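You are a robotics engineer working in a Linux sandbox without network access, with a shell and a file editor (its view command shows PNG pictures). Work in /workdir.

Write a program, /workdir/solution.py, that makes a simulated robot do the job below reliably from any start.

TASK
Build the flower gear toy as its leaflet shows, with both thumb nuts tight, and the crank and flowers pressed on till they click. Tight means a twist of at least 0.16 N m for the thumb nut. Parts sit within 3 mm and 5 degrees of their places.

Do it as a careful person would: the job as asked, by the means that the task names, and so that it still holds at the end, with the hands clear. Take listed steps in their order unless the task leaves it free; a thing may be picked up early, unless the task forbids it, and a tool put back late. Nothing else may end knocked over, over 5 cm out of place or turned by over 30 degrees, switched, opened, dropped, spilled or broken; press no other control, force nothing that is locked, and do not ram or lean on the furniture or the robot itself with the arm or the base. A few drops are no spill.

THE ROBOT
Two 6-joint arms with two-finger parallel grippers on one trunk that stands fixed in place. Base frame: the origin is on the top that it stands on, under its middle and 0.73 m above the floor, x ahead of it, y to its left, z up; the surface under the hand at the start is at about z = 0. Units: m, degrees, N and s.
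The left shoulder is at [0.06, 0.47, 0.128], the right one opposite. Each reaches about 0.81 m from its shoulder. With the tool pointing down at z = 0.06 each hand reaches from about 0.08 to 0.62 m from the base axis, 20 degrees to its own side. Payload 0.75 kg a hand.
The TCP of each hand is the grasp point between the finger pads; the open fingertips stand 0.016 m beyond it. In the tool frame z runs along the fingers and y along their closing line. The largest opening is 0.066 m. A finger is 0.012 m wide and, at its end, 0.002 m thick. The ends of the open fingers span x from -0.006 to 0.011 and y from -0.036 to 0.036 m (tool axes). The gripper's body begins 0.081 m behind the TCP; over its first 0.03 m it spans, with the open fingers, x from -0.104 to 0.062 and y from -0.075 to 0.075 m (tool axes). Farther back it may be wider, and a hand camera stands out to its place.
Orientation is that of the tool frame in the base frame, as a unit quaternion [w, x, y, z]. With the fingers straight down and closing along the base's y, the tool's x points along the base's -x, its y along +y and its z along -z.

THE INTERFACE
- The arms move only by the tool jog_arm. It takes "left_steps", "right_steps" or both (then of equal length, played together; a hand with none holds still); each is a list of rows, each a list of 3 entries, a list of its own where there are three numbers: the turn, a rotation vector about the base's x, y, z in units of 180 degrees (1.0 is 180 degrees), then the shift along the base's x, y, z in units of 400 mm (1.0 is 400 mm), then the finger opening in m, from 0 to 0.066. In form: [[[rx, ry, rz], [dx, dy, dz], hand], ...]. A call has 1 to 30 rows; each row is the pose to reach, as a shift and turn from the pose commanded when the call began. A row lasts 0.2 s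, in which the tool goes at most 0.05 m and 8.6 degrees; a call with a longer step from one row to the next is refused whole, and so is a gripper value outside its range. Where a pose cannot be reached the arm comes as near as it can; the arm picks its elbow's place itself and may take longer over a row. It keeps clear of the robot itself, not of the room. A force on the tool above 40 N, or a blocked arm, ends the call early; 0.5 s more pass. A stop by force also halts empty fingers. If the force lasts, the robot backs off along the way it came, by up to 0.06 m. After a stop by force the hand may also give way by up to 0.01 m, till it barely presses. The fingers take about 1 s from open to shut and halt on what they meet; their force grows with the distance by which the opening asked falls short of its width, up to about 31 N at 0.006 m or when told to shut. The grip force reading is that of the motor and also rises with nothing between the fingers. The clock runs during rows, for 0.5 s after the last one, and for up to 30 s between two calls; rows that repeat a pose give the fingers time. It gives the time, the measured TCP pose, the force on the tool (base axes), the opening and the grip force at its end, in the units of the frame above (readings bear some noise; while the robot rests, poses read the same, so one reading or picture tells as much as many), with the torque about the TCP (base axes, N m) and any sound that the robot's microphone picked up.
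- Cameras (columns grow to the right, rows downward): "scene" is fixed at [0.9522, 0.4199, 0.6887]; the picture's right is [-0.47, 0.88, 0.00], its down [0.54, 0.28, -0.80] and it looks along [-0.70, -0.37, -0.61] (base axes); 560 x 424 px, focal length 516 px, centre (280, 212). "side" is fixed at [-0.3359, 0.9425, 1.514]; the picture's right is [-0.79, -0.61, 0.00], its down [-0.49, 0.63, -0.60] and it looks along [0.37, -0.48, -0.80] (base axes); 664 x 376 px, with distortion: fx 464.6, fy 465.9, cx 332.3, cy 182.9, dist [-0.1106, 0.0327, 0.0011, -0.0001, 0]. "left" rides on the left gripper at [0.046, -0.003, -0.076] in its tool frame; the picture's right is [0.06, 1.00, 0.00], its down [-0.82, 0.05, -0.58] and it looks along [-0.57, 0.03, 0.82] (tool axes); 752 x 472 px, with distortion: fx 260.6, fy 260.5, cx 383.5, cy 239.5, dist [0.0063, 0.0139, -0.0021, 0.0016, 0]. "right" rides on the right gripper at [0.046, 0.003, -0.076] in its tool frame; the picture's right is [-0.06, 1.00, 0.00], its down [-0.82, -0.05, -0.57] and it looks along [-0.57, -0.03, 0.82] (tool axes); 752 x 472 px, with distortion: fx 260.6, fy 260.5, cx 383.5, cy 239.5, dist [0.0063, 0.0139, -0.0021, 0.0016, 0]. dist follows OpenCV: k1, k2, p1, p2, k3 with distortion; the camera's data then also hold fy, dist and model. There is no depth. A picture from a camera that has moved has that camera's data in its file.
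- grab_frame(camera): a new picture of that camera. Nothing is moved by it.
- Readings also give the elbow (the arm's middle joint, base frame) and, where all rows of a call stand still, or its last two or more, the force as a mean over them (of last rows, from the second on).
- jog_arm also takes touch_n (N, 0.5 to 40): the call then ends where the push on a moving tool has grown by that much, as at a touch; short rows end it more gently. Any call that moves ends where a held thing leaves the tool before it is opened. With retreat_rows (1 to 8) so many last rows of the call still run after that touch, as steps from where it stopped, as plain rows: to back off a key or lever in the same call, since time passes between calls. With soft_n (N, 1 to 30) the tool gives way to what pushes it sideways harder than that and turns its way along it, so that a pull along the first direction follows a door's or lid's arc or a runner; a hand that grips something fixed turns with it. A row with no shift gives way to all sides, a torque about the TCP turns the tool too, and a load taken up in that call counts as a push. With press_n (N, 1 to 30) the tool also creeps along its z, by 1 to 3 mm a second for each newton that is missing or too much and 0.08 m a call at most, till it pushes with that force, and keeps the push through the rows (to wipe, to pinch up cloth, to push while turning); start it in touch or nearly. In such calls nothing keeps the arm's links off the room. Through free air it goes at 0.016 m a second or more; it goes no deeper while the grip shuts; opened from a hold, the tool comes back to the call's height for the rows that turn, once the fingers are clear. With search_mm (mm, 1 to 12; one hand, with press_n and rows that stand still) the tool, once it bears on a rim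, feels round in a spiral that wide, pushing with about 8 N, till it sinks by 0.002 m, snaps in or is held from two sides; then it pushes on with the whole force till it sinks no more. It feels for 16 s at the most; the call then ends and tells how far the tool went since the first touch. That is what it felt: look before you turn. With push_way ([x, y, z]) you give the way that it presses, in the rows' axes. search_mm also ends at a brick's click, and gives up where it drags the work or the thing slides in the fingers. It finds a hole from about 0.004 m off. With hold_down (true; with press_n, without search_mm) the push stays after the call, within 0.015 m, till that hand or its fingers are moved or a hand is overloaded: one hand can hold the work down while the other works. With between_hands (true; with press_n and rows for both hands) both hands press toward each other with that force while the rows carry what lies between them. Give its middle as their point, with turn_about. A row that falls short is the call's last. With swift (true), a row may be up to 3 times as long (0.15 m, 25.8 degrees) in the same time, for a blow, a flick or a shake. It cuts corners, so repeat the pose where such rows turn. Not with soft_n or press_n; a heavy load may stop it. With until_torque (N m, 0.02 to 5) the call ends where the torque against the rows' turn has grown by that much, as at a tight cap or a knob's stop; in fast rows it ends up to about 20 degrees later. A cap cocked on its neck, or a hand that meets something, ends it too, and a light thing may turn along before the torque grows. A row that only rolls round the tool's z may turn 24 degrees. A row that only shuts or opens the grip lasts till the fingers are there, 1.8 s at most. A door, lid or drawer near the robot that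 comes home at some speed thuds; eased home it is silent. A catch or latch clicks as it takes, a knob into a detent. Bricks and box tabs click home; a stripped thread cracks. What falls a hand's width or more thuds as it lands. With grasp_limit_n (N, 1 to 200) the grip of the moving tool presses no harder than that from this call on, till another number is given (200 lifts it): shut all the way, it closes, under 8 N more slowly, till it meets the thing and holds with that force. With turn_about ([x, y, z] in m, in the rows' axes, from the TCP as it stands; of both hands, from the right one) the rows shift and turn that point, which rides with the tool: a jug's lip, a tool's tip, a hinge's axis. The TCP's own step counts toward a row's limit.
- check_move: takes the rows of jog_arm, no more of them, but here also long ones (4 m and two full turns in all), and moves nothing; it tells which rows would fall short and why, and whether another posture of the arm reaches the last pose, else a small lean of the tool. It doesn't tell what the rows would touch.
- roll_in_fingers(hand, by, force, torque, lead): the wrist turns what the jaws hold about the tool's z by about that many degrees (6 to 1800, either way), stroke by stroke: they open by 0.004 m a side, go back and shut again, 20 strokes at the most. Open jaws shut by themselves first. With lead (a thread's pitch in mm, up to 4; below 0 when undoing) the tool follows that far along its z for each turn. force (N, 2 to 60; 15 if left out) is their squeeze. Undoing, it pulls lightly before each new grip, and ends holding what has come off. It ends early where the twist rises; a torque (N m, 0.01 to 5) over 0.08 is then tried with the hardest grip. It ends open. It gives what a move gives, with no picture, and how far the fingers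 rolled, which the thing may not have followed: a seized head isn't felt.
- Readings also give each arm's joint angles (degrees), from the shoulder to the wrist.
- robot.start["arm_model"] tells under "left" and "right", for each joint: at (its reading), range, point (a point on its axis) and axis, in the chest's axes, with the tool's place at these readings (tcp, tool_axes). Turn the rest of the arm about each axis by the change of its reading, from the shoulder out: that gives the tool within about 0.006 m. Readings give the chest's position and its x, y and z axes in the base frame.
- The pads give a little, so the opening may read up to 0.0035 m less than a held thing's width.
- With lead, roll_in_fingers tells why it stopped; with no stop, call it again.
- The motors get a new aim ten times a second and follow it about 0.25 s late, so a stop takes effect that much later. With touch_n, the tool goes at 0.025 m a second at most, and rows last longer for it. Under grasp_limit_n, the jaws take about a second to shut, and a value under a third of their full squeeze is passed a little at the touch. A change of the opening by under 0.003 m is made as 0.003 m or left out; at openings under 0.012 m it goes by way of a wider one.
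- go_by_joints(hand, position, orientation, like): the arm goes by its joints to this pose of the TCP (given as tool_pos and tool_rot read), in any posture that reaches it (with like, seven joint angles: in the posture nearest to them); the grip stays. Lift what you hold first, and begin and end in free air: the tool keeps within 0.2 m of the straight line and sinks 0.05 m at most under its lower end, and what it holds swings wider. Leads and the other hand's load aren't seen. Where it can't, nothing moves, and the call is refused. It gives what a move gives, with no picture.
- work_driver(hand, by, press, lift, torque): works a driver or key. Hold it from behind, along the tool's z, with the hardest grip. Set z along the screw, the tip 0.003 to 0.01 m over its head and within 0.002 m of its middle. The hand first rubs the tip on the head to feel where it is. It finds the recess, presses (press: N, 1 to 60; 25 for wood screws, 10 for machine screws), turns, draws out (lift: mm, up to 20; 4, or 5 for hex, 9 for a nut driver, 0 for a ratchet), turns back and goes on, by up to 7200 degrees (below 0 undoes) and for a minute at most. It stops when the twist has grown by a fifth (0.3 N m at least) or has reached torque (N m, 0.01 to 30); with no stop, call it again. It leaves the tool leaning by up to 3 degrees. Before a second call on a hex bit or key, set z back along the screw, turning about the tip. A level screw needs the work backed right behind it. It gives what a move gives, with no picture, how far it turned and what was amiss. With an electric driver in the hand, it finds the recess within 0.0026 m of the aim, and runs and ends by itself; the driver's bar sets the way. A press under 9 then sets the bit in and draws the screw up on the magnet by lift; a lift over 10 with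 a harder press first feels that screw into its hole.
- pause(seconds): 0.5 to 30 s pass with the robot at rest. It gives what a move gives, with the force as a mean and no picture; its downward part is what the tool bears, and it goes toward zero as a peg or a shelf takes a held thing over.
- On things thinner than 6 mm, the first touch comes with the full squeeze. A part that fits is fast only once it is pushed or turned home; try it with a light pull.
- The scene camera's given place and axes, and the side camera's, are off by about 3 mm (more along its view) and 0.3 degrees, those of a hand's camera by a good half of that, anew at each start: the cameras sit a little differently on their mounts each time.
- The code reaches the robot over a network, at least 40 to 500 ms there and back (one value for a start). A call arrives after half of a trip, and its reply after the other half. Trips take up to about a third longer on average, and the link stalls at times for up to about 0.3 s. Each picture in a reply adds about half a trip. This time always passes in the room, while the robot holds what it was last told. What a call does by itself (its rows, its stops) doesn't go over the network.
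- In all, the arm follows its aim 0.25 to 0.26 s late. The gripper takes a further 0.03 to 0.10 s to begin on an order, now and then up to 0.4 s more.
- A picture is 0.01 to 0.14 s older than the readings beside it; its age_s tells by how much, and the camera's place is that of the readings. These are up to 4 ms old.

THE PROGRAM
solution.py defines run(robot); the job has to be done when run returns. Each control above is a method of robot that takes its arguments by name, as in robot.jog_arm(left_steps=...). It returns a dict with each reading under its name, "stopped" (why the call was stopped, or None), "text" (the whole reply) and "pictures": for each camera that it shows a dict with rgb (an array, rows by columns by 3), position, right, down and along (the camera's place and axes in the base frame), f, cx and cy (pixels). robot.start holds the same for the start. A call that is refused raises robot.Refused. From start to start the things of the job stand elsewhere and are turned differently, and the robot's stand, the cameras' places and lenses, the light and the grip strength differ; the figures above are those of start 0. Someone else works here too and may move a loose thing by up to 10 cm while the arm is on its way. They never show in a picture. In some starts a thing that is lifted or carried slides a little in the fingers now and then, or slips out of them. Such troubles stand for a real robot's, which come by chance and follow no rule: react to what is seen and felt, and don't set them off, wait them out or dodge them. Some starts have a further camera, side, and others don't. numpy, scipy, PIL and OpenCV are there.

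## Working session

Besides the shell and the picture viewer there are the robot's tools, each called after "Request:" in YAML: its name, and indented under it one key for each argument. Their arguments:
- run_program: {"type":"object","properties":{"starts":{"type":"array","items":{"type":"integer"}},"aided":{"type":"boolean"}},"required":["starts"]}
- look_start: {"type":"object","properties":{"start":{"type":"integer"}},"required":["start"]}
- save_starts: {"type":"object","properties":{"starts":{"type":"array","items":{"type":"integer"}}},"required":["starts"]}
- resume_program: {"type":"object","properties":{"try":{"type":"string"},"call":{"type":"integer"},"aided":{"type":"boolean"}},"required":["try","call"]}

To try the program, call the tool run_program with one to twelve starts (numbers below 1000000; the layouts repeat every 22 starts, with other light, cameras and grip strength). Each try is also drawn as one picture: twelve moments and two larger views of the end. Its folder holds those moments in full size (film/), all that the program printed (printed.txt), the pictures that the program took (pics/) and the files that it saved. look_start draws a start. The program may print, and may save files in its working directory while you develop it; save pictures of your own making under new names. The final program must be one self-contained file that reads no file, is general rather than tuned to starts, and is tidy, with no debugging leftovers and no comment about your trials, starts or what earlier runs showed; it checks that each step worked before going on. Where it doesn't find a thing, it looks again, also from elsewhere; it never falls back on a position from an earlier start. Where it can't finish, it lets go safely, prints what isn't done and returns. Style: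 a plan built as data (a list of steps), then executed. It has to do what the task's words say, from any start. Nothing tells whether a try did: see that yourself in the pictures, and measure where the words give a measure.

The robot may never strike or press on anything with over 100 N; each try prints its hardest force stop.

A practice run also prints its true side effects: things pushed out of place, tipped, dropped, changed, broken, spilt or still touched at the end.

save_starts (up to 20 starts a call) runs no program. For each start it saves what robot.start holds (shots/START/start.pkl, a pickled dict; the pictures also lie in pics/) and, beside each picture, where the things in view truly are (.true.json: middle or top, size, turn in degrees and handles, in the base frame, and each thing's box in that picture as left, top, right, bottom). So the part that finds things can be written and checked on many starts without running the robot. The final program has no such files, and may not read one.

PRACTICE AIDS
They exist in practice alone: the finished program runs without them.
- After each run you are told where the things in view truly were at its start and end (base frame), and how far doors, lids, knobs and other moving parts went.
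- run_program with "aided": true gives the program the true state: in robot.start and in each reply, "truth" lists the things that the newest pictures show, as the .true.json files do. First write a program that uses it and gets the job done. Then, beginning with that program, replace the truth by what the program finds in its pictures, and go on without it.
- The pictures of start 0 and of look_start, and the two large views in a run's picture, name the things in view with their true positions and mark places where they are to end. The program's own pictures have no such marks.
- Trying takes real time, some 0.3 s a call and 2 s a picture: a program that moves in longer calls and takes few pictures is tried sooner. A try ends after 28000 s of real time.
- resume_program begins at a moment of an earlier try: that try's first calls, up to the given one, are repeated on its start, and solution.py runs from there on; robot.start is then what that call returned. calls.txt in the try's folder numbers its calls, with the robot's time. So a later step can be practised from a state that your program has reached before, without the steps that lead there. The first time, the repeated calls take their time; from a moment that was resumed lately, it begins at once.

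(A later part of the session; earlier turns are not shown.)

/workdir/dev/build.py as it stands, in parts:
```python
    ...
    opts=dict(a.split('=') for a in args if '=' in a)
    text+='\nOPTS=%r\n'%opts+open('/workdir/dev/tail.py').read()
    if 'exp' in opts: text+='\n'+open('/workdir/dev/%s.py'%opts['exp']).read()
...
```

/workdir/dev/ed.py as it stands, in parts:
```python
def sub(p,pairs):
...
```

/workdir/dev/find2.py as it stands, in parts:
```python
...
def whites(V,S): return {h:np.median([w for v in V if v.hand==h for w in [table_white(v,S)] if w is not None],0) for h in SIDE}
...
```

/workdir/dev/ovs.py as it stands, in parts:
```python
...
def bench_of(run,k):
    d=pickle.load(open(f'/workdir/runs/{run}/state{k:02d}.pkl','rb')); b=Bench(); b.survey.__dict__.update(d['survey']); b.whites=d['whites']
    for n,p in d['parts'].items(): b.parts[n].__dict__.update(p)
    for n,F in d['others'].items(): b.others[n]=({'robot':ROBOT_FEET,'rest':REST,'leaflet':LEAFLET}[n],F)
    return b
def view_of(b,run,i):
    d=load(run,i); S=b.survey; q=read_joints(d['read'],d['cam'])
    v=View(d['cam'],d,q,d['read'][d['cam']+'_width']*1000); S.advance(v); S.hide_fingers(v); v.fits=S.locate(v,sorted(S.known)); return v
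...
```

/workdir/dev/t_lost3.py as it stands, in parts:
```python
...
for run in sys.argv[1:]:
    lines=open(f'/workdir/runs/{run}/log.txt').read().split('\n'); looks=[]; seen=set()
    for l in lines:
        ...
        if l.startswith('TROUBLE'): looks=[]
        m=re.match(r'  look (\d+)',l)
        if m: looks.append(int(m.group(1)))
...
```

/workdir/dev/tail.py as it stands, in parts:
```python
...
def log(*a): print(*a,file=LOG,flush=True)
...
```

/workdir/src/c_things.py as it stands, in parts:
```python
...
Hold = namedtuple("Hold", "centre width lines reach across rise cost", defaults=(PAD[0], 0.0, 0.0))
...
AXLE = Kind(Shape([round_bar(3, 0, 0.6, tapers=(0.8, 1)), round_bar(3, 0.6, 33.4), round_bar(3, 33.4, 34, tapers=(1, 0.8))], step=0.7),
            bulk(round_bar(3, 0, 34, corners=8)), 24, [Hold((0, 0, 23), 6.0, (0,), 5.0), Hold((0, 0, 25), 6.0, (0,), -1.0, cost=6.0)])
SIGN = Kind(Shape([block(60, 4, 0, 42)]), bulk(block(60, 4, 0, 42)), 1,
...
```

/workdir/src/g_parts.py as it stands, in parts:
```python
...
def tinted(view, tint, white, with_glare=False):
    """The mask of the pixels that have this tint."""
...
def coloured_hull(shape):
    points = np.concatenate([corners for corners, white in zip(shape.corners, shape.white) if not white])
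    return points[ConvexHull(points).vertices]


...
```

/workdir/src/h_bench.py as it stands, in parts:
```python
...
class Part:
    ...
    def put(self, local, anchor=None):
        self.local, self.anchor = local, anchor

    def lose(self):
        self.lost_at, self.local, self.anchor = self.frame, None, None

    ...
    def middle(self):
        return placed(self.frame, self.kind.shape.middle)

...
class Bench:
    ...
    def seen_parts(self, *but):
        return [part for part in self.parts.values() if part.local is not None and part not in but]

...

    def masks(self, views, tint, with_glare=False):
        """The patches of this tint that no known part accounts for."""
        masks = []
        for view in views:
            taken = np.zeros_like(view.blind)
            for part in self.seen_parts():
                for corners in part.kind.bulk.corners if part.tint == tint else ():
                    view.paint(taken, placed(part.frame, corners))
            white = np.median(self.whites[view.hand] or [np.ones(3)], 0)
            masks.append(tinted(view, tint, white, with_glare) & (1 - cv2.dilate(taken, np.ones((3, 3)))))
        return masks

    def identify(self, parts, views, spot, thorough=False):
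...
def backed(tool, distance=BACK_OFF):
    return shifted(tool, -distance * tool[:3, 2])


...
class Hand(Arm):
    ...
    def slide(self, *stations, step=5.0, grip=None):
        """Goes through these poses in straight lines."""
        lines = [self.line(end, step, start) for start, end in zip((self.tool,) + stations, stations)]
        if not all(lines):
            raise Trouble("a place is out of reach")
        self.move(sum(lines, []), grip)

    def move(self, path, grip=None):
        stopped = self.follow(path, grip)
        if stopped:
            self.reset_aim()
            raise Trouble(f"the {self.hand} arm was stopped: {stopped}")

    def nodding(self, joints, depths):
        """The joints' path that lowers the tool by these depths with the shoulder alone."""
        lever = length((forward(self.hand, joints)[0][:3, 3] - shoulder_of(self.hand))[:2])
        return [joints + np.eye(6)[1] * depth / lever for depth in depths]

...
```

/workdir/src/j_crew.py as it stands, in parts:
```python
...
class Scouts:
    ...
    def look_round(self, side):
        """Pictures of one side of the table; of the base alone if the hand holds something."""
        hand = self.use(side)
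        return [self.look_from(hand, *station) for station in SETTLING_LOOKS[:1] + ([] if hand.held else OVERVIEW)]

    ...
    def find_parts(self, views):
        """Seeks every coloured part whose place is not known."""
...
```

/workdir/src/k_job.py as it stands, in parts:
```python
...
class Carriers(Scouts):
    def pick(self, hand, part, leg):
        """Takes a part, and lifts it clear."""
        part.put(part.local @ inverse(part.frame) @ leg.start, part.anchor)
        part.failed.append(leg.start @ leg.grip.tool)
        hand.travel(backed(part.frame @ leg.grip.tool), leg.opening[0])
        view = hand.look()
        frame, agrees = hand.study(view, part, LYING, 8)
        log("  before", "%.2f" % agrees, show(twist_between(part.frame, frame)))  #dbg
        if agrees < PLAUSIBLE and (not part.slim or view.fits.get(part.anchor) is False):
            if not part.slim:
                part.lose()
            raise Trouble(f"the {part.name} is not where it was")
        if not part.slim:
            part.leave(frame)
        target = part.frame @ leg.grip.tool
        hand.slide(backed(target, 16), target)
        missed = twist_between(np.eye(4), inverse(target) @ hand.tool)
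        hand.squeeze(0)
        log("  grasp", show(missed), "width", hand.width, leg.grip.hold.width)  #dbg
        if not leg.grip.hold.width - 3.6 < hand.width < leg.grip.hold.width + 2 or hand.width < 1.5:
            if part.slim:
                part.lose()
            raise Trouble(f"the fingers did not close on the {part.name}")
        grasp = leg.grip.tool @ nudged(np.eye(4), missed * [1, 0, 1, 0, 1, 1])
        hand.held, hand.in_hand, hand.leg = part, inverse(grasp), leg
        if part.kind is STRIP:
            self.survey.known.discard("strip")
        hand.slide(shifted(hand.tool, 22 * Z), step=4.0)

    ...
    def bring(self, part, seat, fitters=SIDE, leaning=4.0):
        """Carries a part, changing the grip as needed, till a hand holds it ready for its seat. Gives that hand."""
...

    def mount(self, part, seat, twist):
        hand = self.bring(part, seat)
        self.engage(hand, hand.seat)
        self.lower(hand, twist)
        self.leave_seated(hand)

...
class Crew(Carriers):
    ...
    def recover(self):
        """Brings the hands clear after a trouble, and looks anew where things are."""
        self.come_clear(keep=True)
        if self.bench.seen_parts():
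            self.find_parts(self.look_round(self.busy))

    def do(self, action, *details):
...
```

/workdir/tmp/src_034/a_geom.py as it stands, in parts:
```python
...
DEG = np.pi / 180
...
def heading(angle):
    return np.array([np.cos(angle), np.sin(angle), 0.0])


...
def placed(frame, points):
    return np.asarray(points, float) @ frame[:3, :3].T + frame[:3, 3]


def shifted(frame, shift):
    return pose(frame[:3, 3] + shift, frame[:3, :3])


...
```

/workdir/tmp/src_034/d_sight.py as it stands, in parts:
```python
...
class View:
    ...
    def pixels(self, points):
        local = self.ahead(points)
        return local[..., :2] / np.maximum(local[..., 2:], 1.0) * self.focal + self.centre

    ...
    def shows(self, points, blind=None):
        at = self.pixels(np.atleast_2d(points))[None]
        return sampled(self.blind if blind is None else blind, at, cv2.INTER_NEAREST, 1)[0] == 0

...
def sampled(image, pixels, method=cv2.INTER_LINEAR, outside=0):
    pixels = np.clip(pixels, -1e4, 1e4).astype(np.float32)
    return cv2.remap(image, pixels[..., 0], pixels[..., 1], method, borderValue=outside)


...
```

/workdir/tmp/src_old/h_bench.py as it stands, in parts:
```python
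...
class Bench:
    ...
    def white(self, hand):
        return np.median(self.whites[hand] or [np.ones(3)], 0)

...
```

Request:
run_program:
  starts: [152,153,154,155,156,157]
  aided: true

```text
start 152: the program ran to its end; ended at 1019 s after 524 calls; force stops 0; side effects: none; picture: runs/045_start152/film.png
truly, at the start (base frame, m): gear toy base middle [0.284, -0.02, 0.027], turned -87.0 degrees; green hub gear middle [0.244, 0.406, 0.034], turned 177.0 degrees; red hub gear middle [0.345, 0.365, 0.034], turned -72.0 degrees; yellow hub gear middle [0.242, 0.314, 0.034], turned -31.0 degrees; blue hub gear middle [0.349, 0.215, 0.034], turned -38.0 degrees; pink hub gear middle [0.352, 0.29, 0.034], turned -21.0 degrees; bridge strip middle [0.394, -0.019, 0.018], turned -91.0 degrees; gift sign middle [0.235, -0.4, 0.026], turned -90.0 degrees; green crank middle [0.321, -0.496, 0.008], turned -92.0 degrees; red flower middle [0.268, -0.408, 0.028], turned 87.0 degrees; yellow flower middle [0.455, -0.179, 0.011], turned -129.0 degrees; blue flower middle [0.281, -0.335, 0.028], turned -18.0 degrees; pink flower middle [0.492, -0.453, 0.011], turned 116.0 degrees; thumb nut middle [0.178, -0.211, 0.007], turned 108.0 degrees; thumb nut middle [0.366, -0.378, 0.024], turned 46.0 degrees; bridge rest middle [0.394, -0.019, 0.007], turned -91.0 degrees
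truly, at the end (base frame, m): gear toy base middle [0.284, -0.02, 0.027], turned -87.0 degrees; steel axle middle [0.292, 0.078, 0.027], turned -101.0 degrees; green hub gear middle [0.245, 0.407, 0.034], turned 177.0 degrees; steel axle middle [0.192, 0.327, 0.022], turned -89.0 degrees; red hub gear middle [0.346, 0.365, 0.034], turned -72.0 degrees; steel axle middle [0.193, 0.287, 0.022], turned -89.0 degrees; yellow hub gear middle [0.243, 0.315, 0.034], turned -31.0 degrees; blue hub gear middle [0.349, 0.215, 0.034], turned -38.0 degrees; pink hub gear middle [0.353, 0.29, 0.034], turned -21.0 degrees; bridge strip middle [0.394, -0.019, 0.018], turned -91.0 degrees; gift sign middle [0.235, -0.4, 0.026], turned -90.0 degrees; green crank middle [0.321, -0.496, 0.008], turned -92.0 degrees; red flower middle [0.268, -0.408, 0.028], turned 87.0 degrees; yellow flower middle [0.455, -0.179, 0.011], turned -129.0 degrees; blue flower middle [0.281, -0.335, 0.028], turned -18.0 degrees; pink flower middle [0.492, -0.453, 0.011], turned 116.0 degrees
fit axle green: dropped on purpose
fit axle green: the green axle is not right in its place
fit axle green: the green axle could not be turned the right way up
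fit axle green: the green axle could not be turned the right way up
fit axle green: the fingers did not close on the green axle
fit axle green: the green axle went beside its place
fit axle green: the green axle is not right in its place
GAVE UP at 1 fit_axle ['green']

start 153: the program ran to its end; ended at 868 s after 479 calls; force stops 1, the hardest at 44 N; side effects: none; picture: runs/045_start153/film.png
truly, at the start (base frame, m): gear toy base middle [0.28, -0.025, 0.027], turned -90.0 degrees; green hub gear middle [0.286, 0.182, 0.034], turned -17.0 degrees; red hub gear middle [0.371, 0.405, 0.034], turned -170.0 degrees; yellow hub gear middle [0.296, 0.3, 0.034], turned -111.0 degrees; blue hub gear middle [0.385, 0.222, 0.034], turned -36.0 degrees; pink hub gear middle [0.386, 0.297, 0.034], turned -19.0 degrees; bridge strip middle [0.393, -0.029, 0.018], turned -94.0 degrees; gift sign middle [0.235, -0.4, 0.026], turned -90.0 degrees; green crank middle [0.38, -0.414, 0.025], turned 118.0 degrees; red flower middle [0.291, -0.269, 0.028], turned 18.0 degrees; yellow flower middle [0.41, -0.286, 0.028], turned 160.0 degrees; blue flower middle [0.355, -0.353, 0.028], turned 53.0 degrees; pink flower middle [0.211, -0.477, 0.013], turned 62.0 degrees; thumb nut middle [0.183, -0.171, 0.007], turned 66.0 degrees; thumb nut middle [0.408, -0.473, 0.013], turned -173.0 degrees; bridge rest middle [0.393, -0.029, 0.007], turned -94.0 degrees
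truly, at the end (base frame, m): gear toy base middle [0.28, -0.026, 0.027], turned -90.0 degrees; green hub gear middle [0.286, 0.183, 0.034], turned -17.0 degrees; steel axle middle [0.292, 0.017, 0.027], turned -76.0 degrees; red hub gear middle [0.371, 0.406, 0.034], turned -170.0 degrees; steel axle middle [0.226, 0.289, 0.022], turned -87.0 degrees; yellow hub gear middle [0.22, 0.348, 0.034], turned -23.0 degrees; steel axle middle [0.228, 0.249, 0.022], turned -87.0 degrees; blue hub gear middle [0.385, 0.223, 0.034], turned -36.0 degrees; steel axle middle [0.23, 0.209, 0.022], turned -87.0 degrees; pink hub gear middle [0.385, 0.298, 0.034], turned -19.0 degrees; bridge strip middle [0.393, -0.029, 0.018], turned -94.0 degrees; gift sign middle [0.236, -0.026, 0.031], turned -90.0 degrees; green crank middle [0.379, -0.414, 0.025], turned 118.0 degrees; red flower middle [0.291, -0.269, 0.028], turned 18.0 degrees; yellow flower middle [0.41, -0.286, 0.028], turned 160.0 degrees; blue flower middle [0.355, -0.353, 0.028], turned 53.0 degrees
fit axle green: dropped on purpose
fit axle green: the green axle could not be turned the right way up
fit axle red: dropped on purpose
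fit axle red: the left arm was stopped: stopped in row 5 (left hand): the force on the tool passed its limit at 44 N (the readings are from after the stop); the commanded pose is now the measured one
fit axle red: the fingers did not close on the red axle
fit axle red: the red axle is not right in its place
fit sign: dropped on purpose

start 154: the program ran to its end; ended at 935 s after 481 calls; force stops 0; side effects: none; picture: runs/045_start154/film.png
truly, at the start (base frame, m): gear toy base middle [0.283, -0.021, 0.027], turned -92.0 degrees; steel axle middle [0.225, 0.37, 0.022], turned -90.0 degrees; green hub gear middle [0.282, 0.22, 0.034], turned 115.0 degrees; steel axle middle [0.225, 0.33, 0.022], turned -90.0 degrees; red hub gear middle [0.41, 0.419, 0.031], turned -84.0 degrees; yellow hub gear middle [0.32, 0.391, 0.034], turned -133.0 degrees; blue hub gear middle [0.38, 0.215, 0.034], turned -39.0 degrees; pink hub gear middle [0.376, 0.305, 0.034], turned -134.0 degrees; bridge strip middle [0.403, -0.043, 0.018], turned -89.0 degrees; gift sign middle [0.235, -0.4, 0.026], turned -90.0 degrees; green crank middle [0.282, -0.345, 0.025], turned -24.0 degrees; red flower middle [0.328, -0.25, 0.028], turned -172.0 degrees; yellow flower middle [0.412, -0.294, 0.028], turned -161.0 degrees; blue flower middle [0.391, -0.36, 0.028], turned 25.0 degrees; pink flower middle [0.335, -0.459, 0.028], turned -97.0 degrees; thumb nut middle [0.177, -0.017, 0.007], turned 170.0 degrees
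truly, at the end (base frame, m): gear toy base middle [0.283, -0.023, 0.027], turned -92.0 degrees; steel axle middle [0.297, 0.071, 0.027], turned -74.0 degrees; green hub gear middle [0.282, 0.22, 0.034], turned 115.0 degrees; steel axle middle [0.296, 0.019, 0.027], turned -74.0 degrees; red hub gear middle [0.41, 0.42, 0.031], turned -84.0 degrees; yellow hub gear middle [0.32, 0.391, 0.034], turned -133.0 degrees; blue hub gear middle [0.38, 0.215, 0.034], turned -39.0 degrees; pink hub gear middle [0.376, 0.305, 0.034], turned -134.0 degrees; bridge strip middle [0.403, -0.043, 0.018], turned -89.0 degrees; gift sign middle [0.239, -0.022, 0.031], turned -92.0 degrees; green crank middle [0.28, -0.345, 0.025], turned -24.0 degrees; red flower middle [0.327, -0.25, 0.028], turned -172.0 degrees; yellow flower middle [0.411, -0.295, 0.028], turned -161.0 degrees; blue flower middle [0.389, -0.361, 0.028], turned 25.0 degrees; pink flower middle [0.333, -0.459, 0.028], turned -97.0 degrees; thumb nut middle [0.177, -0.017, 0.007], turned 170.0 degrees
fit axle green: dropped on purpose
fit axle red: dropped on purpose
fit sign: dropped on purpose
fit sign: the fingers did not close on the sign
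fit sign: the fingers did not close on the sign
fit sign: the fingers did not close on the sign
fit sign: the fingers did not close on the sign
fit sign: the fingers did not close on the sign

start 155: the program ran to its end; ended at 844 s after 445 calls; force stops 0; side effects: none; picture: runs/045_start155/film.png
truly, at the start (base frame, m): gear toy base middle [0.284, -0.035, 0.027], turned -93.0 degrees; steel axle middle [0.225, 0.37, 0.022], turned -90.0 degrees; green hub gear middle [0.289, 0.174, 0.034], turned 175.0 degrees; red hub gear middle [0.409, 0.373, 0.034], turned 107.0 degrees; yellow hub gear middle [0.279, 0.329, 0.034], turned 117.0 degrees; blue hub gear middle [0.388, 0.266, 0.034], turned 168.0 degrees; pink hub gear middle [0.309, 0.46, 0.011], turned 160.0 degrees; bridge strip middle [0.394, -0.011, 0.018], turned -91.0 degrees; gift sign middle [0.242, -0.427, 0.026], turned -89.0 degrees; green crank middle [0.375, -0.47, 0.025], turned -70.0 degrees; red flower middle [0.284, -0.436, 0.028], turned -64.0 degrees; yellow flower middle [0.418, -0.366, 0.028], turned 12.0 degrees; blue flower middle [0.349, -0.408, 0.028], turned -1.0 degrees; pink flower middle [0.342, -0.315, 0.028], turned 170.0 degrees; thumb nut middle [0.179, -0.023, 0.007], turned -97.0 degrees; thumb nut middle [0.288, -0.266, 0.024], turned -12.0 degrees
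truly, at the end (base frame, m): gear toy base middle [0.284, -0.034, 0.027], turned -94.0 degrees; steel axle middle [0.307, 0.26, 0.02], turned -117.0 degrees; green hub gear middle [0.289, 0.173, 0.034], turned 175.0 degrees; red hub gear middle [0.409, 0.373, 0.034], turned 107.0 degrees; yellow hub gear middle [0.279, 0.328, 0.034], turned 117.0 degrees; blue hub gear middle [0.388, 0.266, 0.034], turned 169.0 degrees; steel axle middle [0.225, 0.209, 0.022], turned -90.0 degrees; pink hub gear middle [0.309, 0.46, 0.011], turned 160.0 degrees; bridge strip middle [0.394, -0.011, 0.018], turned -91.0 degrees; gift sign middle [0.242, -0.427, 0.026], turned -89.0 degrees; green crank middle [0.375, -0.47, 0.025], turned -70.0 degrees; red flower middle [0.284, -0.436, 0.028], turned -64.0 degrees; yellow flower middle [0.418, -0.366, 0.028], turned 12.0 degrees; blue flower middle [0.349, -0.408, 0.028], turned -1.0 degrees; pink flower middle [0.342, -0.315, 0.028], turned 170.0 degrees; thumb nut middle [0.179, -0.023, 0.007], turned -97.0 degrees
fit axle green: dropped on purpose
fit axle green: the green axle went beside its place
fit axle green: the green axle is not right in its place
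fit axle green: the green axle does not go into its place
fit axle green: the green axle went beside its place
fit axle green: the green axle is not right in its place
fit axle green: the green axle could not be turned the right way up
GAVE UP at 1 fit_axle ['green']

start 156: the program ran to its end; ended at 928 s after 389 calls; force stops 0; side effects: none; picture: runs/045_start156/film.png
truly, at the start (base frame, m): gear toy base middle [0.28, -0.025, 0.027], turned -90.0 degrees; green hub gear middle [0.287, 0.243, 0.034], turned -85.0 degrees; red hub gear middle [0.39, 0.393, 0.034], turned 67.0 degrees; yellow hub gear middle [0.28, 0.356, 0.034], turned -51.0 degrees; blue hub gear middle [0.371, 0.193, 0.034], turned 33.0 degrees; pink hub gear middle [0.373, 0.295, 0.034], turned -17.0 degrees; bridge strip middle [0.4, -0.025, 0.018], turned -90.0 degrees; gift sign middle [0.235, -0.4, 0.026], turned -90.0 degrees; green crank middle [0.38, -0.179, 0.008], turned -98.0 degrees; red flower middle [0.391, -0.356, 0.028], turned -135.0 degrees; yellow flower middle [0.303, -0.438, 0.028], turned -135.0 degrees; blue flower middle [0.33, -0.375, 0.028], turned 41.0 degrees; pink flower middle [0.276, -0.298, 0.028], turned -90.0 degrees; thumb nut middle [0.185, -0.221, 0.007], turned -46.0 degrees; thumb nut middle [0.204, -0.329, 0.024], turned -15.0 degrees; bridge rest middle [0.4, -0.025, 0.007], turned -90.0 degrees
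truly, at the end (base frame, m): gear toy base middle [0.28, -0.025, 0.027], turned -90.0 degrees; steel axle middle [0.292, 0.069, 0.027], turned 51.0 degrees; green hub gear middle [0.286, 0.243, 0.034], turned -85.0 degrees; steel axle middle [0.292, 0.017, 0.027], turned -55.0 degrees; red hub gear middle [0.39, 0.393, 0.034], turned 67.0 degrees; yellow hub gear middle [0.279, 0.357, 0.034], turned -51.0 degrees; blue hub gear middle [0.37, 0.193, 0.034], turned 33.0 degrees; pink hub gear middle [0.372, 0.296, 0.034], turned -17.0 degrees; bridge strip middle [0.4, -0.025, 0.018], turned -90.0 degrees; gift sign middle [0.236, -0.026, 0.031], turned -90.0 degrees; green crank middle [0.38, -0.179, 0.008], turned -98.0 degrees; red flower middle [0.389, -0.357, 0.028], turned -135.0 degrees; yellow flower middle [0.301, -0.438, 0.028], turned -135.0 degrees; blue flower middle [0.328, -0.376, 0.028], turned 41.0 degrees; pink flower middle [0.274, -0.298, 0.028], turned -91.0 degrees; thumb nut middle [0.185, -0.221, 0.007], turned -46.0 degrees
fit axle green: dropped on purpose
fit axle green: the green axle is not right in its place
fit axle red: dropped on purpose
fit sign: dropped on purpose

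start 157: the program ran to its end; ended at 785 s after 392 calls; force stops 0; side effects: none; picture: runs/045_start157/film.png
truly, at the start (base frame, m): gear toy base middle [0.293, 0.041, 0.027], turned -89.0 degrees; green hub gear middle [0.295, 0.295, 0.034], turned -90.0 degrees; steel axle middle [0.225, 0.38, 0.022], turned -90.0 degrees; red hub gear middle [0.43, 0.411, 0.031], turned 95.0 degrees; yellow hub gear middle [0.295, 0.385, 0.034], turned -56.0 degrees; blue hub gear middle [0.38, 0.265, 0.034], turned -39.0 degrees; pink hub gear middle [0.272, 0.456, 0.034], turned 37.0 degrees; bridge strip middle [0.399, 0.029, 0.018], turned -90.0 degrees; gift sign middle [0.235, -0.35, 0.026], turned -90.0 degrees; green crank middle [0.315, -0.197, 0.025], turned -4.0 degrees; red flower middle [0.486, -0.421, 0.011], turned -74.0 degrees; yellow flower middle [0.309, -0.355, 0.028], turned 102.0 degrees; blue flower middle [0.218, -0.427, 0.011], turned 73.0 degrees; pink flower middle [0.434, -0.145, 0.017], turned 172.0 degrees; thumb nut middle [0.176, -0.147, 0.007], turned 13.0 degrees; thumb nut middle [0.319, -0.246, 0.024], turned 166.0 degrees
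truly, at the end (base frame, m): gear toy base middle [0.293, 0.04, 0.027], turned -89.0 degrees; steel axle middle [0.304, 0.135, 0.027], turned 80.0 degrees; green hub gear middle [0.296, 0.293, 0.034], turned -90.0 degrees; steel axle middle [0.305, 0.083, 0.027], turned -119.0 degrees; red hub gear middle [0.442, 0.411, 0.027], turned 99.0 degrees; steel axle middle [0.225, 0.34, 0.022], turned -90.0 degrees; yellow hub gear middle [0.295, 0.385, 0.034], turned -56.0 degrees; blue hub gear middle [0.38, 0.265, 0.034], turned -39.0 degrees; pink hub gear middle [0.272, 0.456, 0.034], turned 38.0 degrees; bridge strip middle [0.399, 0.029, 0.018], turned -90.0 degrees; gift sign middle [0.249, 0.039, 0.031], turned -89.0 degrees; green crank middle [0.314, -0.198, 0.025], turned -5.0 degrees; red flower middle [0.486, -0.421, 0.011], turned -74.0 degrees; yellow flower middle [0.308, -0.355, 0.028], turned 102.0 degrees; blue flower middle [0.218, -0.427, 0.011], turned 73.0 degrees; pink flower middle [0.434, -0.145, 0.017], turned 172.0 degrees
fit axle green: dropped on purpose
fit axle red: dropped on purpose
fit sign: dropped on purpose
fit sign: the sign is not right in its place
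fit sign: the sign does not go down into its slot
```

```bash
cd /workdir; ls tmp/final_044.py; grep -c "dropped on purpose" solution.py; for s in 152; do grep -E "STEP|TROUBLE|DROP| leg|plan|grasp|lies|inspected|seated|peck|down|bear" runs/045_start$s/log.txt | sed -n '/DROP green/,$p' | cut -c1-135 | head -75; done
```

```text
tmp/final_044.py
1
DROP green axle [190.82 369.9   26.86]
TROUBLE fit_axle ('green',) call 77 dropped on purpose 
  plan 27.2 1 legs, checks 99
 leg left hold 6.0 from [192.52 368.23  17.3 ] tilt32 yaw-29 to [293.87  73.7   10.  ] tilt50 yaw-12 (19.0, 14.0)
  grasp [ 1.47  0.38 -0.37  0.25  0.38  0.23] width 4.8 6.0
  peck [-0. -0.] [ 1.76 -0.12 12.76  0.07 -0.49 -0.03] [0.5, 1.0, 9.3]
  peck [-0.9 -0. ] [ 0.81  0.39 12.17  0.13 -0.32 -0.22] [0.5, 2.3, 9.3]
  peck [-0.6 -0.3] [ 1.66  0.45 11.85  0.31 -0.58 -0.05] [-0.8, -0.8, 9.7]
  peck [-0.9  0.6] [ 0.7   1.47 11.37  0.21 -0.36 -0.13] [1.4, 3.1, 8.8]
  bear [ 2.78  1.64 10.89  0.04 -0.11 -0.11] [1.4, 1.9, 10.8]
  peck [-1.2 -0.9] [ 0.27 -0.12  9.84  0.45 -0.37 -0.17] [0.5, 4.6, 8.2]
  bear [ 2.02 -0.62  9.07  0.13 -0.08 -0.23] [0.8, 2.2, 10.3]
  peck [-2.1 -0. ] [-1.75  1.27  8.6   0.52 -0.09 -0.17] [0.3, 3.5, 7.4]
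  down [ 4.27  0.3   3.44 -0.54 -0.84  0.33] [2.0, -2.5, 10.7]
  seated 0.26 [ 0.35  0.73 -0.96 -0.19 -1.37 -0.07]
TROUBLE fit_axle ('green',) call 156 the green axle is not right in its place 
  plan 11.5 1 legs, checks 243
 leg left hold 6.0 from [279.68  78.92  25.18] tilt1 yaw-11 to [278.37 263.5   20.47] tilt1 yaw-11 (19.0, 14.0)
  grasp [-0.09  0.72  0.16  0.07  0.19 -0.18] width 4.6 6.0
  lies 0.33 [ 0.11  0.99  0.01  0.12  0.41 -0.28]
  plan 14.8 1 legs, checks 167
 leg left hold 6.0 from [277.84 266.1   18.32] tilt1 yaw-11 to [278.37 263.51  20.9 ] tilt1 yaw-11 (19.0, 14.0)
  grasp [0.5  0.16 0.19 0.09 0.04 0.23] width 4.8 6.0
  lies 0.25 [ 0.17 -0.86  0.01  0.15  0.36  3.76]
  plan 18.6 1 legs, checks 192
 leg left hold 6.0 from [312.06 259.57  17.02] tilt2 yaw171 to [278.19 262.45  21.28] tilt2 yaw-8 (19.0, 14.0)
  grasp [-0.66 -1.14 -0.02  0.1   0.08 -0.04] width 4.8 6.0
  lies 0.43 [ 0.42 -1.46 -0.18 -0.12 -1.06 -0.04]
  plan 23.4 1 legs, checks 249
 leg left hold 6.0 from [277.54 262.47  18.8 ] tilt2 yaw-8 to [278.19 262.48  20.75] tilt2 yaw-8 (19.0, 14.0)
  grasp [ 0.18  1.27  0.38 -0.23 -0.09 -0.07] width 4.8 6.0
  lies 0.21 [ 0.21  2.18  0.16  0.09  0.8  -4.15]
  plan 27.4 1 legs, checks 266
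 leg left hold 6.0 from [312.08 261.44  17.57] tilt3 yaw167 to [278.4  263.59  21.4 ] tilt3 yaw-12 (19.0, 14.0)
  grasp [-0.4  -0.28 -0.09  0.33 -0.14 -0.09] width 4.8 6.0
  lies 0.41 [ 0.35  0.58 -0.03 -0.22 -0.99  0.55]
  plan 29.5 1 legs, checks 242
 leg left hold 6.0 from [277.77 265.46  19.41] tilt18 yaw-11 to [278.37 263.49  20.96] tilt18 yaw-11 (19.0, 14.0)
  grasp [ 0.78  0.14 -0.96  0.04  0.04  0.28] width 4.8 6.0
  lies 0.29 [-1.07  0.99 -0.3  -0.06 -0.79  1.87]
TROUBLE fit_axle ('green',) call 251 the green axle could not be turned the right way up 
  plan 16.3 1 legs, checks 296
 leg left hold 6.0 from [310.27 259.96  18.38] tilt21 yaw170 to [278.25 262.89  20.63] tilt19 yaw-9 (19.0, 14.0)
  grasp [-1.12 -0.74 -0.55  0.22 -0.28  0.34] width 4.8 6.0
  lies 0.38 [-0.95 -0.63 -0.2  -0.11 -0.71 -0.5 ]
  plan 20.5 1 legs, checks 308
 leg left hold 6.0 from [276.08 263.16  18.69] tilt3 yaw-10 to [278.27 263.01  20.4 ] tilt3 yaw-10 (19.0, 14.0)
  grasp [ 0.65  0.15 -0.68 -0.05  0.19 -0.03] width 4.8 6.0
  lies 0.43 [ 0.09 -0.81 -0.07 -0.1  -0.65 -0.32]
  plan 24.5 1 legs, checks 331
 leg left hold 6.0 from [311.18 257.7   18.12] tilt3 yaw169 to [278.29 263.11  20.24] tilt3 yaw-10 (19.0, 14.0)
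  grasp [-1.21 -0.76 -0.51  0.03  0.11  0.03] width 4.8 6.0
  lies 0.23 [ 0.44 -1.04 -0.15 -0.15 -1.84  4.22]
  plan 31.9 1 legs, checks 397
 leg left hold 6.0 from [310.86 259.34  17.83] tilt4 yaw173 to [278.11 261.89  19.98] tilt4 yaw-6 (19.0, 14.0)
  grasp [-0.62 -0.2  -0.52 -0.08 -0.17  0.11] width 4.6 6.0
  lies 0.43 [ 1.2  -1.1   0.02  0.01 -0.4  -0.39]
  plan 35.0 1 legs, checks 393
 leg left hold 6.0 from [277.48 261.71  17.73] tilt10 yaw-6 to [278.12 261.99  19.98] tilt4 yaw-6 (12.0, 14.0)
  grasp [ 0.84  0.52 -0.29  0.04  0.14  0.02] width 4.6 6.0
  lies 0.43 [ 0.18 -1.31 -0.03  0.03 -0.1  -0.61]
  plan 39.2 1 legs, checks 393
 leg left hold 6.0 from [276.16 262.03  17.59] tilt4 yaw-7 to [278.13 262.12  19.98] tilt4 yaw-7 (19.0, 14.0)
  grasp [ 1.15  0.08  0.22 -0.03 -0.11  0.13] width 4.8 6.0
  lies 0.42 [-0.5   0.35 -0.12  0.09  0.11 -0.67]
TROUBLE fit_axle ('green',) call 348 the green axle could not be turned the right way up 
  plan 25.1 1 legs, checks 396
 leg left hold 6.0 from [309.95 260.95  18.02] tilt5 yaw172 to [278.16 262.33  19.99] tilt5 yaw-7 (19.0, 14.0)
  grasp [-0.89 -0.68 -0.24 -0.05 -0.14 -0.17] width 4.6 6.0
  lies 0.44 [ 0.06 -0.8  -0.14 -0.08 -0.91 -0.52]
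  plan 24.6 1 legs, checks 386
 leg left hold 6.0 from [277.33 263.88  17.92] tilt20 yaw-8 to [278.19 262.51  19.98] tilt20 yaw-8 (12.0, 14.0)
  grasp [ 0.88  0.27 -1.22 -0.14  0.37  0.28] width 4.8 6.0
  lies 0.35 [-0.16  2.48 -0.08 -0.02 -0.04 -0.63]
  plan 23.5 1 legs, checks 294
```

```bash
cd /workdir; grep -E "TROUBLE|DROP| leg|fallen|before|grasp|lies" runs/045_start154/log.txt | sed -n '/DROP sign/,$p' | cut -c1-175 | head -36; echo; grep -E "TROUBLE|DROP| leg|fallen|before|grasp|lies" runs/045_start153/log.txt | sed -n '/DROP red/,/DROP sign/p' | cut -c1-175 | head -14
```

```text
DROP sign [ 247.21 -398.     26.15]
TROUBLE fit_sign () call 240 dropped on purpose 
  fallen [ 247.6  -398.36   17.  ] [(0.57, [224.0, -400.0, 19.0], 89), (0.34, [214.0, -392.0, 20.0], 89), (0.32, [215.0, -392.0, 20.0], 90)]
  plan 14.9 1 legs, checks 2
 leg right hold 60.0 from [ 245.21 -400.81   19.76] tilt0 yaw0 to [ 168.35 -179.79    2.62] tilt0 yaw29 (66.0, 66.0)
  before 0.70 [ 0.62  0.26 -1.42  0.11  1.48  0.2 ]
  grasp [ 1.4  -0.47 -1.13  0.16  0.38 -0.1 ] width 0.0 60.0
TROUBLE fit_sign () call 270 the fingers did not close on the sign 
  fallen [ 245.2 -400.8   17. ] [(0.59, [223.0, -400.0, 20.0], 85), (0.13, [242.0, -398.0, 26.0], 1), (0.12, [214.0, -402.0, 38.0], 2)]
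  plan 18.1 1 legs, checks 14
 leg right hold 60.0 from [ 244.18 -400.72   21.75] tilt5 yaw0 to [ 168.29 -179.83    5.57] tilt5 yaw29 (66.0, 66.0)
  before 0.76 [ 1.59  0.06 -3.48  0.36  5.58  0.09]
  grasp [ 1.68 -0.06 -0.07  0.13  0.1  -0.07] width 0.0 60.0
TROUBLE fit_sign () call 300 the fingers did not close on the sign 
  fallen [ 244.19 -400.71   17.  ] [(0.81, [225.0, -424.0, 19.0], 90), (0.36, [224.0, -411.0, 19.0], 86), (0.34, [224.0, -403.0, 19.0], 89)]
  plan 15.7 1 legs, checks 4
 leg right hold 60.0 from [ 246.07 -422.7    19.12] tilt9 yaw3 to [ 170.97 -188.8     2.32] tilt9 yaw3 (66.0, 66.0)
  before 0.89 [-0.31  0.21 -0.29 -0.37 -0.1   0.09]
  grasp [ 1.68 -0.65 -0.24  0.2   0.19  0.04] width 0.0 60.0
TROUBLE fit_sign () call 330 the fingers did not close on the sign 
  fallen [ 246.07 -422.7    17.  ] [(0.66, [224.0, -404.0, 19.0], 90), (0.18, [217.0, -418.0, 20.0], 91), (0.18, [216.0, -417.0, 19.0], 90)]
  plan 20.8 1 legs, checks 32
 leg right hold 60.0 from [ 245.16 -403.67   19.1 ] tilt19 yaw2 to [ 170.98 -189.21    2.59] tilt19 yaw2 (66.0, 66.0)
  before 0.92 [ 0.09 -0.19 -0.62  0.4   0.38  0.21]
  grasp [ 2.3  -0.76 -0.01  0.08  0.36  0.05] width 0.0 60.0
TROUBLE fit_sign () call 360 the fingers did not close on the sign 
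  fallen [ 245.17 -403.66   17.  ] [(0.81, [225.0, -419.0, 19.0], 90), (0.2, [199.0, -426.0, 23.0], 3), (0.13, [203.0, -428.0, 22.0], 0)]
  plan 18.6 1 legs, checks 10
 leg right hold 60.0 from [ 245.79 -417.26   19.16] tilt9 yaw4 to [ 170.94 -188.46    2.1 ] tilt9 yaw4 (66.0, 66.0)
  before 0.90 [-0.03  0.05 -0.82 -0.11 -0.03  0.12]
  grasp [ 2.59  0.75  1.28 -0.06  0.47 -0.13] width 58.8 60.0
  lies 0.85 [ 0.3   0.18 -0.46  0.03  0.37 -0.19]
  plan 18.2 1 legs, checks 2
 leg right hold 60.0 from [ 169.85 -189.97    0.35] tilt0 yaw4 to [ 170.94 -188.47    2.13] tilt0 yaw4 (66.0, 66.0)
  before 0.76 [ 0.82  0.06 -1.06 -0.07  2.83  0.12]
  grasp [ 0.88 -0.88 -0.08  0.22 -0.13 -0.36] width 0.0 60.0

DROP red axle [223.48 336.92  26.52]
TROUBLE fit_axle ('red',) call 223 dropped on purpose 
  fallen [222.1  336.96  17.  ] [(0.39, [223.0, 329.0, 23.0], 2), (0.38, [218.0, 364.0, 22.0], 86), (0.38, [216.0, 367.0, 20.0], 90)]
  fallen [302.1  336.96  17.  ] [(0.11, [256.0, 342.0, 34.0], 1), (0.07, [346.0, 380.0, 21.0], 89), (0.06, [349.0, 381.0, 18.0], 92)]
  fallen [262.1  406.24  17.  ] [(0.44, [218.0, 373.0, 34.0], 6), (0.39, [220.0, 372.0, 22.0], 5), (0.36, [218.0, 366.0, 20.0], 90)]
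  fallen [182.1  406.24  17.  ] [(0.56, [218.0, 370.0, 23.0], 2), (0.49, [208.0, 366.0, 19.0], 88), (0.45, [220.0, 372.0, 34.0], 1)]
  plan 4.1 1 legs, checks 2
 leg left hold 6.0 from [217.27 370.45   5.83] tilt2 yaw-40 to [293.59  20.56  10.  ] tilt0 yaw-14 (19.0, 14.0)
  before 0.38 [ 0.66  2.01 -0.15 -1.46  0.74  0.46]
TROUBLE fit_axle ('red',) call 274 the left arm was stopped: stopped in row 5 (left hand): the force on the tool passed its limit at 44 N (the readings are from after the stop
  plan 4.2 1 legs, checks 2
 leg left hold 6.0 from [217.29 370.51   5.83] tilt2 yaw-10 to [293.63  20.51  10.  ] tilt0 yaw-14 (19.0, 14.0)
  before 0.38 [ 0.42  0.76 -0.21  1.7  -0.1   0.16]
  grasp [-0.51 -1.01 -3.26  0.43 -0.12  0.25] width 0.0 6.0
```

```bash
cd /workdir/dev; grep -n -B1 -A8 "^FINGER\|^PAD" ../src/b_kin.py | head -40; cat > /tmp/e3.py <<'EOF'
import sys; sys.path.insert(0,'/workdir/dev')
from ed import sub
sub('c_things.py',[('''24, [Hold((0, 0, 23), 6.0, (0,), 5.0), Hold((0, 0, 25), 6.0, (0,), -1.0, cost=6.0)])''',
'''24, [Hold((0, 0, 23), 6.0, (0,), 5.0), Hold((0, 0, 25), 6.0, (0,), -1.0, cost=6.0)],
            (90 * DEG,), 0.0)''')])
sub('k_job.py',[('''        hand.slide(backed(target, 16), target)
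''','''        hand.slide(backed(target, 16), target)
        if leg.grip.hold.cost:
            hand.move(hand.nodding(hand.joints, (1.0, 2.0)))
'''),
('''    def mount(self, part, seat, twist):
        hand = self.bring(part, seat)
''','''    def mount(self, part, seat, twist):
        hand = self.bring(part, seat, leaning=12.0 if part.lost_at is not None and part.slim else 4.0)
'''),
('''            self.find_parts(self.look_round(self.busy))
''','''            views = self.look_round(self.busy)
            self.bench.forget_moved(views)
            self.find_parts(views)
''')])
sub('h_bench.py',[('''            white = np.median(self.whites[view.hand] or [np.ones(3)], 0)
            masks.append(tinted(view, tint, white, with_glare) & (1 - cv2.dilate(taken, np.ones((3, 3)))))
        return masks
''','''            masks.append(tinted(view, tint, self.white(view), with_glare) & (1 - cv2.dilate(taken, np.ones((3, 3)))))
        return masks

    def presence(self, part, views):
        """How much of a part's colour shows at its place, in each picture that has it in view."""
        shape = part.kind.shape
        points = placed(part.frame, shape.middle + 0.7 * (coloured_hull(shape) - shape.middle))
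        return [sampled(tinted(view, part.tint, self.white(view), True), view.pixels(points)[None], cv2.INTER_NEAREST).mean()
                for view in views if view.shows(points).all()]

    def forget_moved(self, views):
        """Gives up the places of the loose parts that are plainly no longer there."""
        for part in self.seen_parts():
            shares = self.presence(part, views) if part.tint and part.anchor != "base" else []
            if len(shares) > 1 and max(shares) < 0.3:
                log("  moved", part.name, np.array(shares))  #dbg
                part.lose()
'''),
('''    def masks(self, views, tint, with_glare=False):''','''    def white(self, view):
        return np.median(self.whites[view.hand] or [np.ones(3)], 0)

    def masks(self, views, tint, with_glare=False):''')])
EOF
python3 /tmp/e3.py; cat > t_pres.py <<'EOF'
from ovs import *
import re
rng=np.random.default_rng(0)
for run in sys.argv[1:]:
    txt=open(f'/workdir/runs/{run}/log.txt').read().split('STEP 1 ')[0]; idx=list(map(int,re.findall(r'  look (\d+)',txt)))[:22]
    b=bench_of(run,1); views=[view_of(b,run,i) for i in idx]; real=[];fake=[]
    for p in b.seen_parts():
        if p.tint:
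            vs=[v for v in views if v.hand==('left' if p.middle[1]>0 else 'right')][3:]
            s=b.presence(p,vs); real.append((round(float(max(s+[0])),2),len(s),p.name))
            p.put(shifted(p.frame,40*heading(rng.uniform(0,7)))); s=b.presence(p,vs); fake.append(round(float(max(s+[0])),2))
    print(run,sorted(real)[:3],sorted(fake)[-4:],flush=True)
EOF
ls -d ../runs/040_* ../runs/045_* | xargs -n1 basename | xargs -P4 -n3 python3 t_pres.py 2>&1 | tail -20
```

```text
73-# Sections of a finger in the tool's axes: z, x from and to, y from and to (beyond half the opening).
74:FINGER = np.array([[15.0, -1.6, 8.4, 0.0, 0.9], [-30.0, -18.0, 18.0, 4.5, 21.0], [-50.0, -25.5, 29.5, 6.0, 27.0],
75-                   [-72.0, -25.5, 29.5, 6.0, 27.0]])
76:PAD = np.array([3.4, 0.0, 15.0])
77:FINGER_EDGES = np.array([[[8.35, 0.85, 15.0], [15.25, 16.53, -20.0]], [[-14.35, 3.51, -20.0], [-1.59, -0.06, 15.0]],
78-                         [[-0.5, 0.0, 14.9], [6.5, 0.0, 14.9]]])
79-CAMERA_SEAT = {"left": pose((46.2, -2.5, -77.3), turn(np.array([-28.05, -26.4, 83.62]) * DEG)),
80-               "right": pose((46.5, 3.0, -77.3), turn(np.array([-26.81, -28.51, 90.25]) * DEG))}
81-
82-
83-def on_fingers(points, width):
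84-    """Points of one finger, for both fingers at this opening."""
85-    return [(points + Y * width / 2) * [1, side, 1] for side in (1, -1)]
--
107-
108:FINGER_SKIN = np.concatenate([skin(a, b, spacing) for a, b, spacing in zip(FINGER, FINGER[1:], (3.5, 7, 11))])
109-BODY_SKIN = np.concatenate([skin((near, *box), (far, *box), 16) for near, far, box in (
110-    (-70, -105, (-30, 34, -81, 81)), (-67, -115, (34, 65, -27, 27)), (-87, -153, (-109, -30, -35, 35)),
111-    (-105, -235, (-42, 42, -46, 46)))])
112-
113-
114-def hand_points(width):
115-    return np.concatenate(on_fingers(FINGER_SKIN, width) + [BODY_SKIN])
040_start108 [(0.87, 4, 'blue flower'), (0.88, 4, 'right nut'), (0.89, 2, 'left nut')] [0.0, 0.11, 0.19, 0.25]
040_start120 [(0.92, 2, 'blue flower'), (0.92, 4, 'red flower'), (0.95, 4, 'right nut')] [0.02, 0.22, 0.38, 0.74]
040_start113 [(0.85, 4, 'blue flower'), (0.89, 5, 'right nut'), (0.91, 3, 'left nut')] [0.05, 0.06, 0.19, 0.25]
040_start117 [(0.62, 4, 'crank'), (0.88, 2, 'red flower'), (0.88, 6, 'right nut')] [0.0, 0.16, 0.23, 0.36]
040_start115 [(0.89, 2, 'left nut'), (0.9, 4, 'blue flower'), (0.94, 4, 'red flower')] [0.06, 0.1, 0.19, 0.29]
040_start111 [(0.84, 2, 'left nut'), (0.88, 3, 'blue flower'), (0.88, 3, 'crank')] [0.0, 0.05, 0.19, 0.22]
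040_start122 [(0.91, 6, 'right nut'), (0.93, 5, 'blue flower'), (0.94, 5, 'red flower')] [0.0, 0.03, 0.21, 0.24]
040_start118 [(0.88, 4, 'right nut'), (0.9, 4, 'red flower'), (0.95, 4, 'blue flower')] [0.07, 0.07, 0.23, 0.32]
040_start116 [(0.86, 3, 'right nut'), (0.88, 4, 'blue flower'), (0.89, 3, 'left nut')] [0.0, 0.07, 0.18, 0.43]
040_start119 [(0.93, 5, 'right nut'), (0.95, 5, 'red flower'), (0.96, 2, 'left nut')] [0.03, 0.11, 0.18, 0.48]
040_start131 [(0.86, 3, 'left nut'), (0.94, 4, 'red flower'), (0.95, 4, 'blue flower')] [0.0, 0.05, 0.18, 0.48]
040_start112 [(0.89, 2, 'left nut'), (0.93, 3, 'blue flower'), (0.93, 4, 'red flower')] [0.0, 0.02, 0.17, 0.53]
045_start152 [(0.84, 2, 'left nut'), (0.84, 4, 'right nut'), (0.87, 4, 'blue flower')] [0.0, 0.19, 0.39, 0.43]
045_start155 [(0.82, 4, 'right nut'), (0.88, 2, 'left nut'), (0.88, 3, 'crank')] [0.0, 0.02, 0.2, 0.35]
045_start153 [(0.8, 4, 'right nut'), (0.89, 3, 'left nut'), (0.92, 4, 'red flower')] [0.03, 0.05, 0.19, 0.23]
045_start156 [(0.92, 4, 'red flower'), (0.93, 2, 'left nut'), (0.93, 2, 'right nut')] [0.03, 0.05, 0.17, 0.22]
045_start157 [(0.82, 2, 'blue flower'), (0.86, 5, 'right nut'), (0.89, 3, 'left nut')] [0.1, 0.11, 0.18, 0.38]
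045_start154 [(0.79, 2, 'left nut'), (0.89, 2, 'right nut'), (0.9, 5, 'red flower')] [0.03, 0.04, 0.17, 0.29]
```

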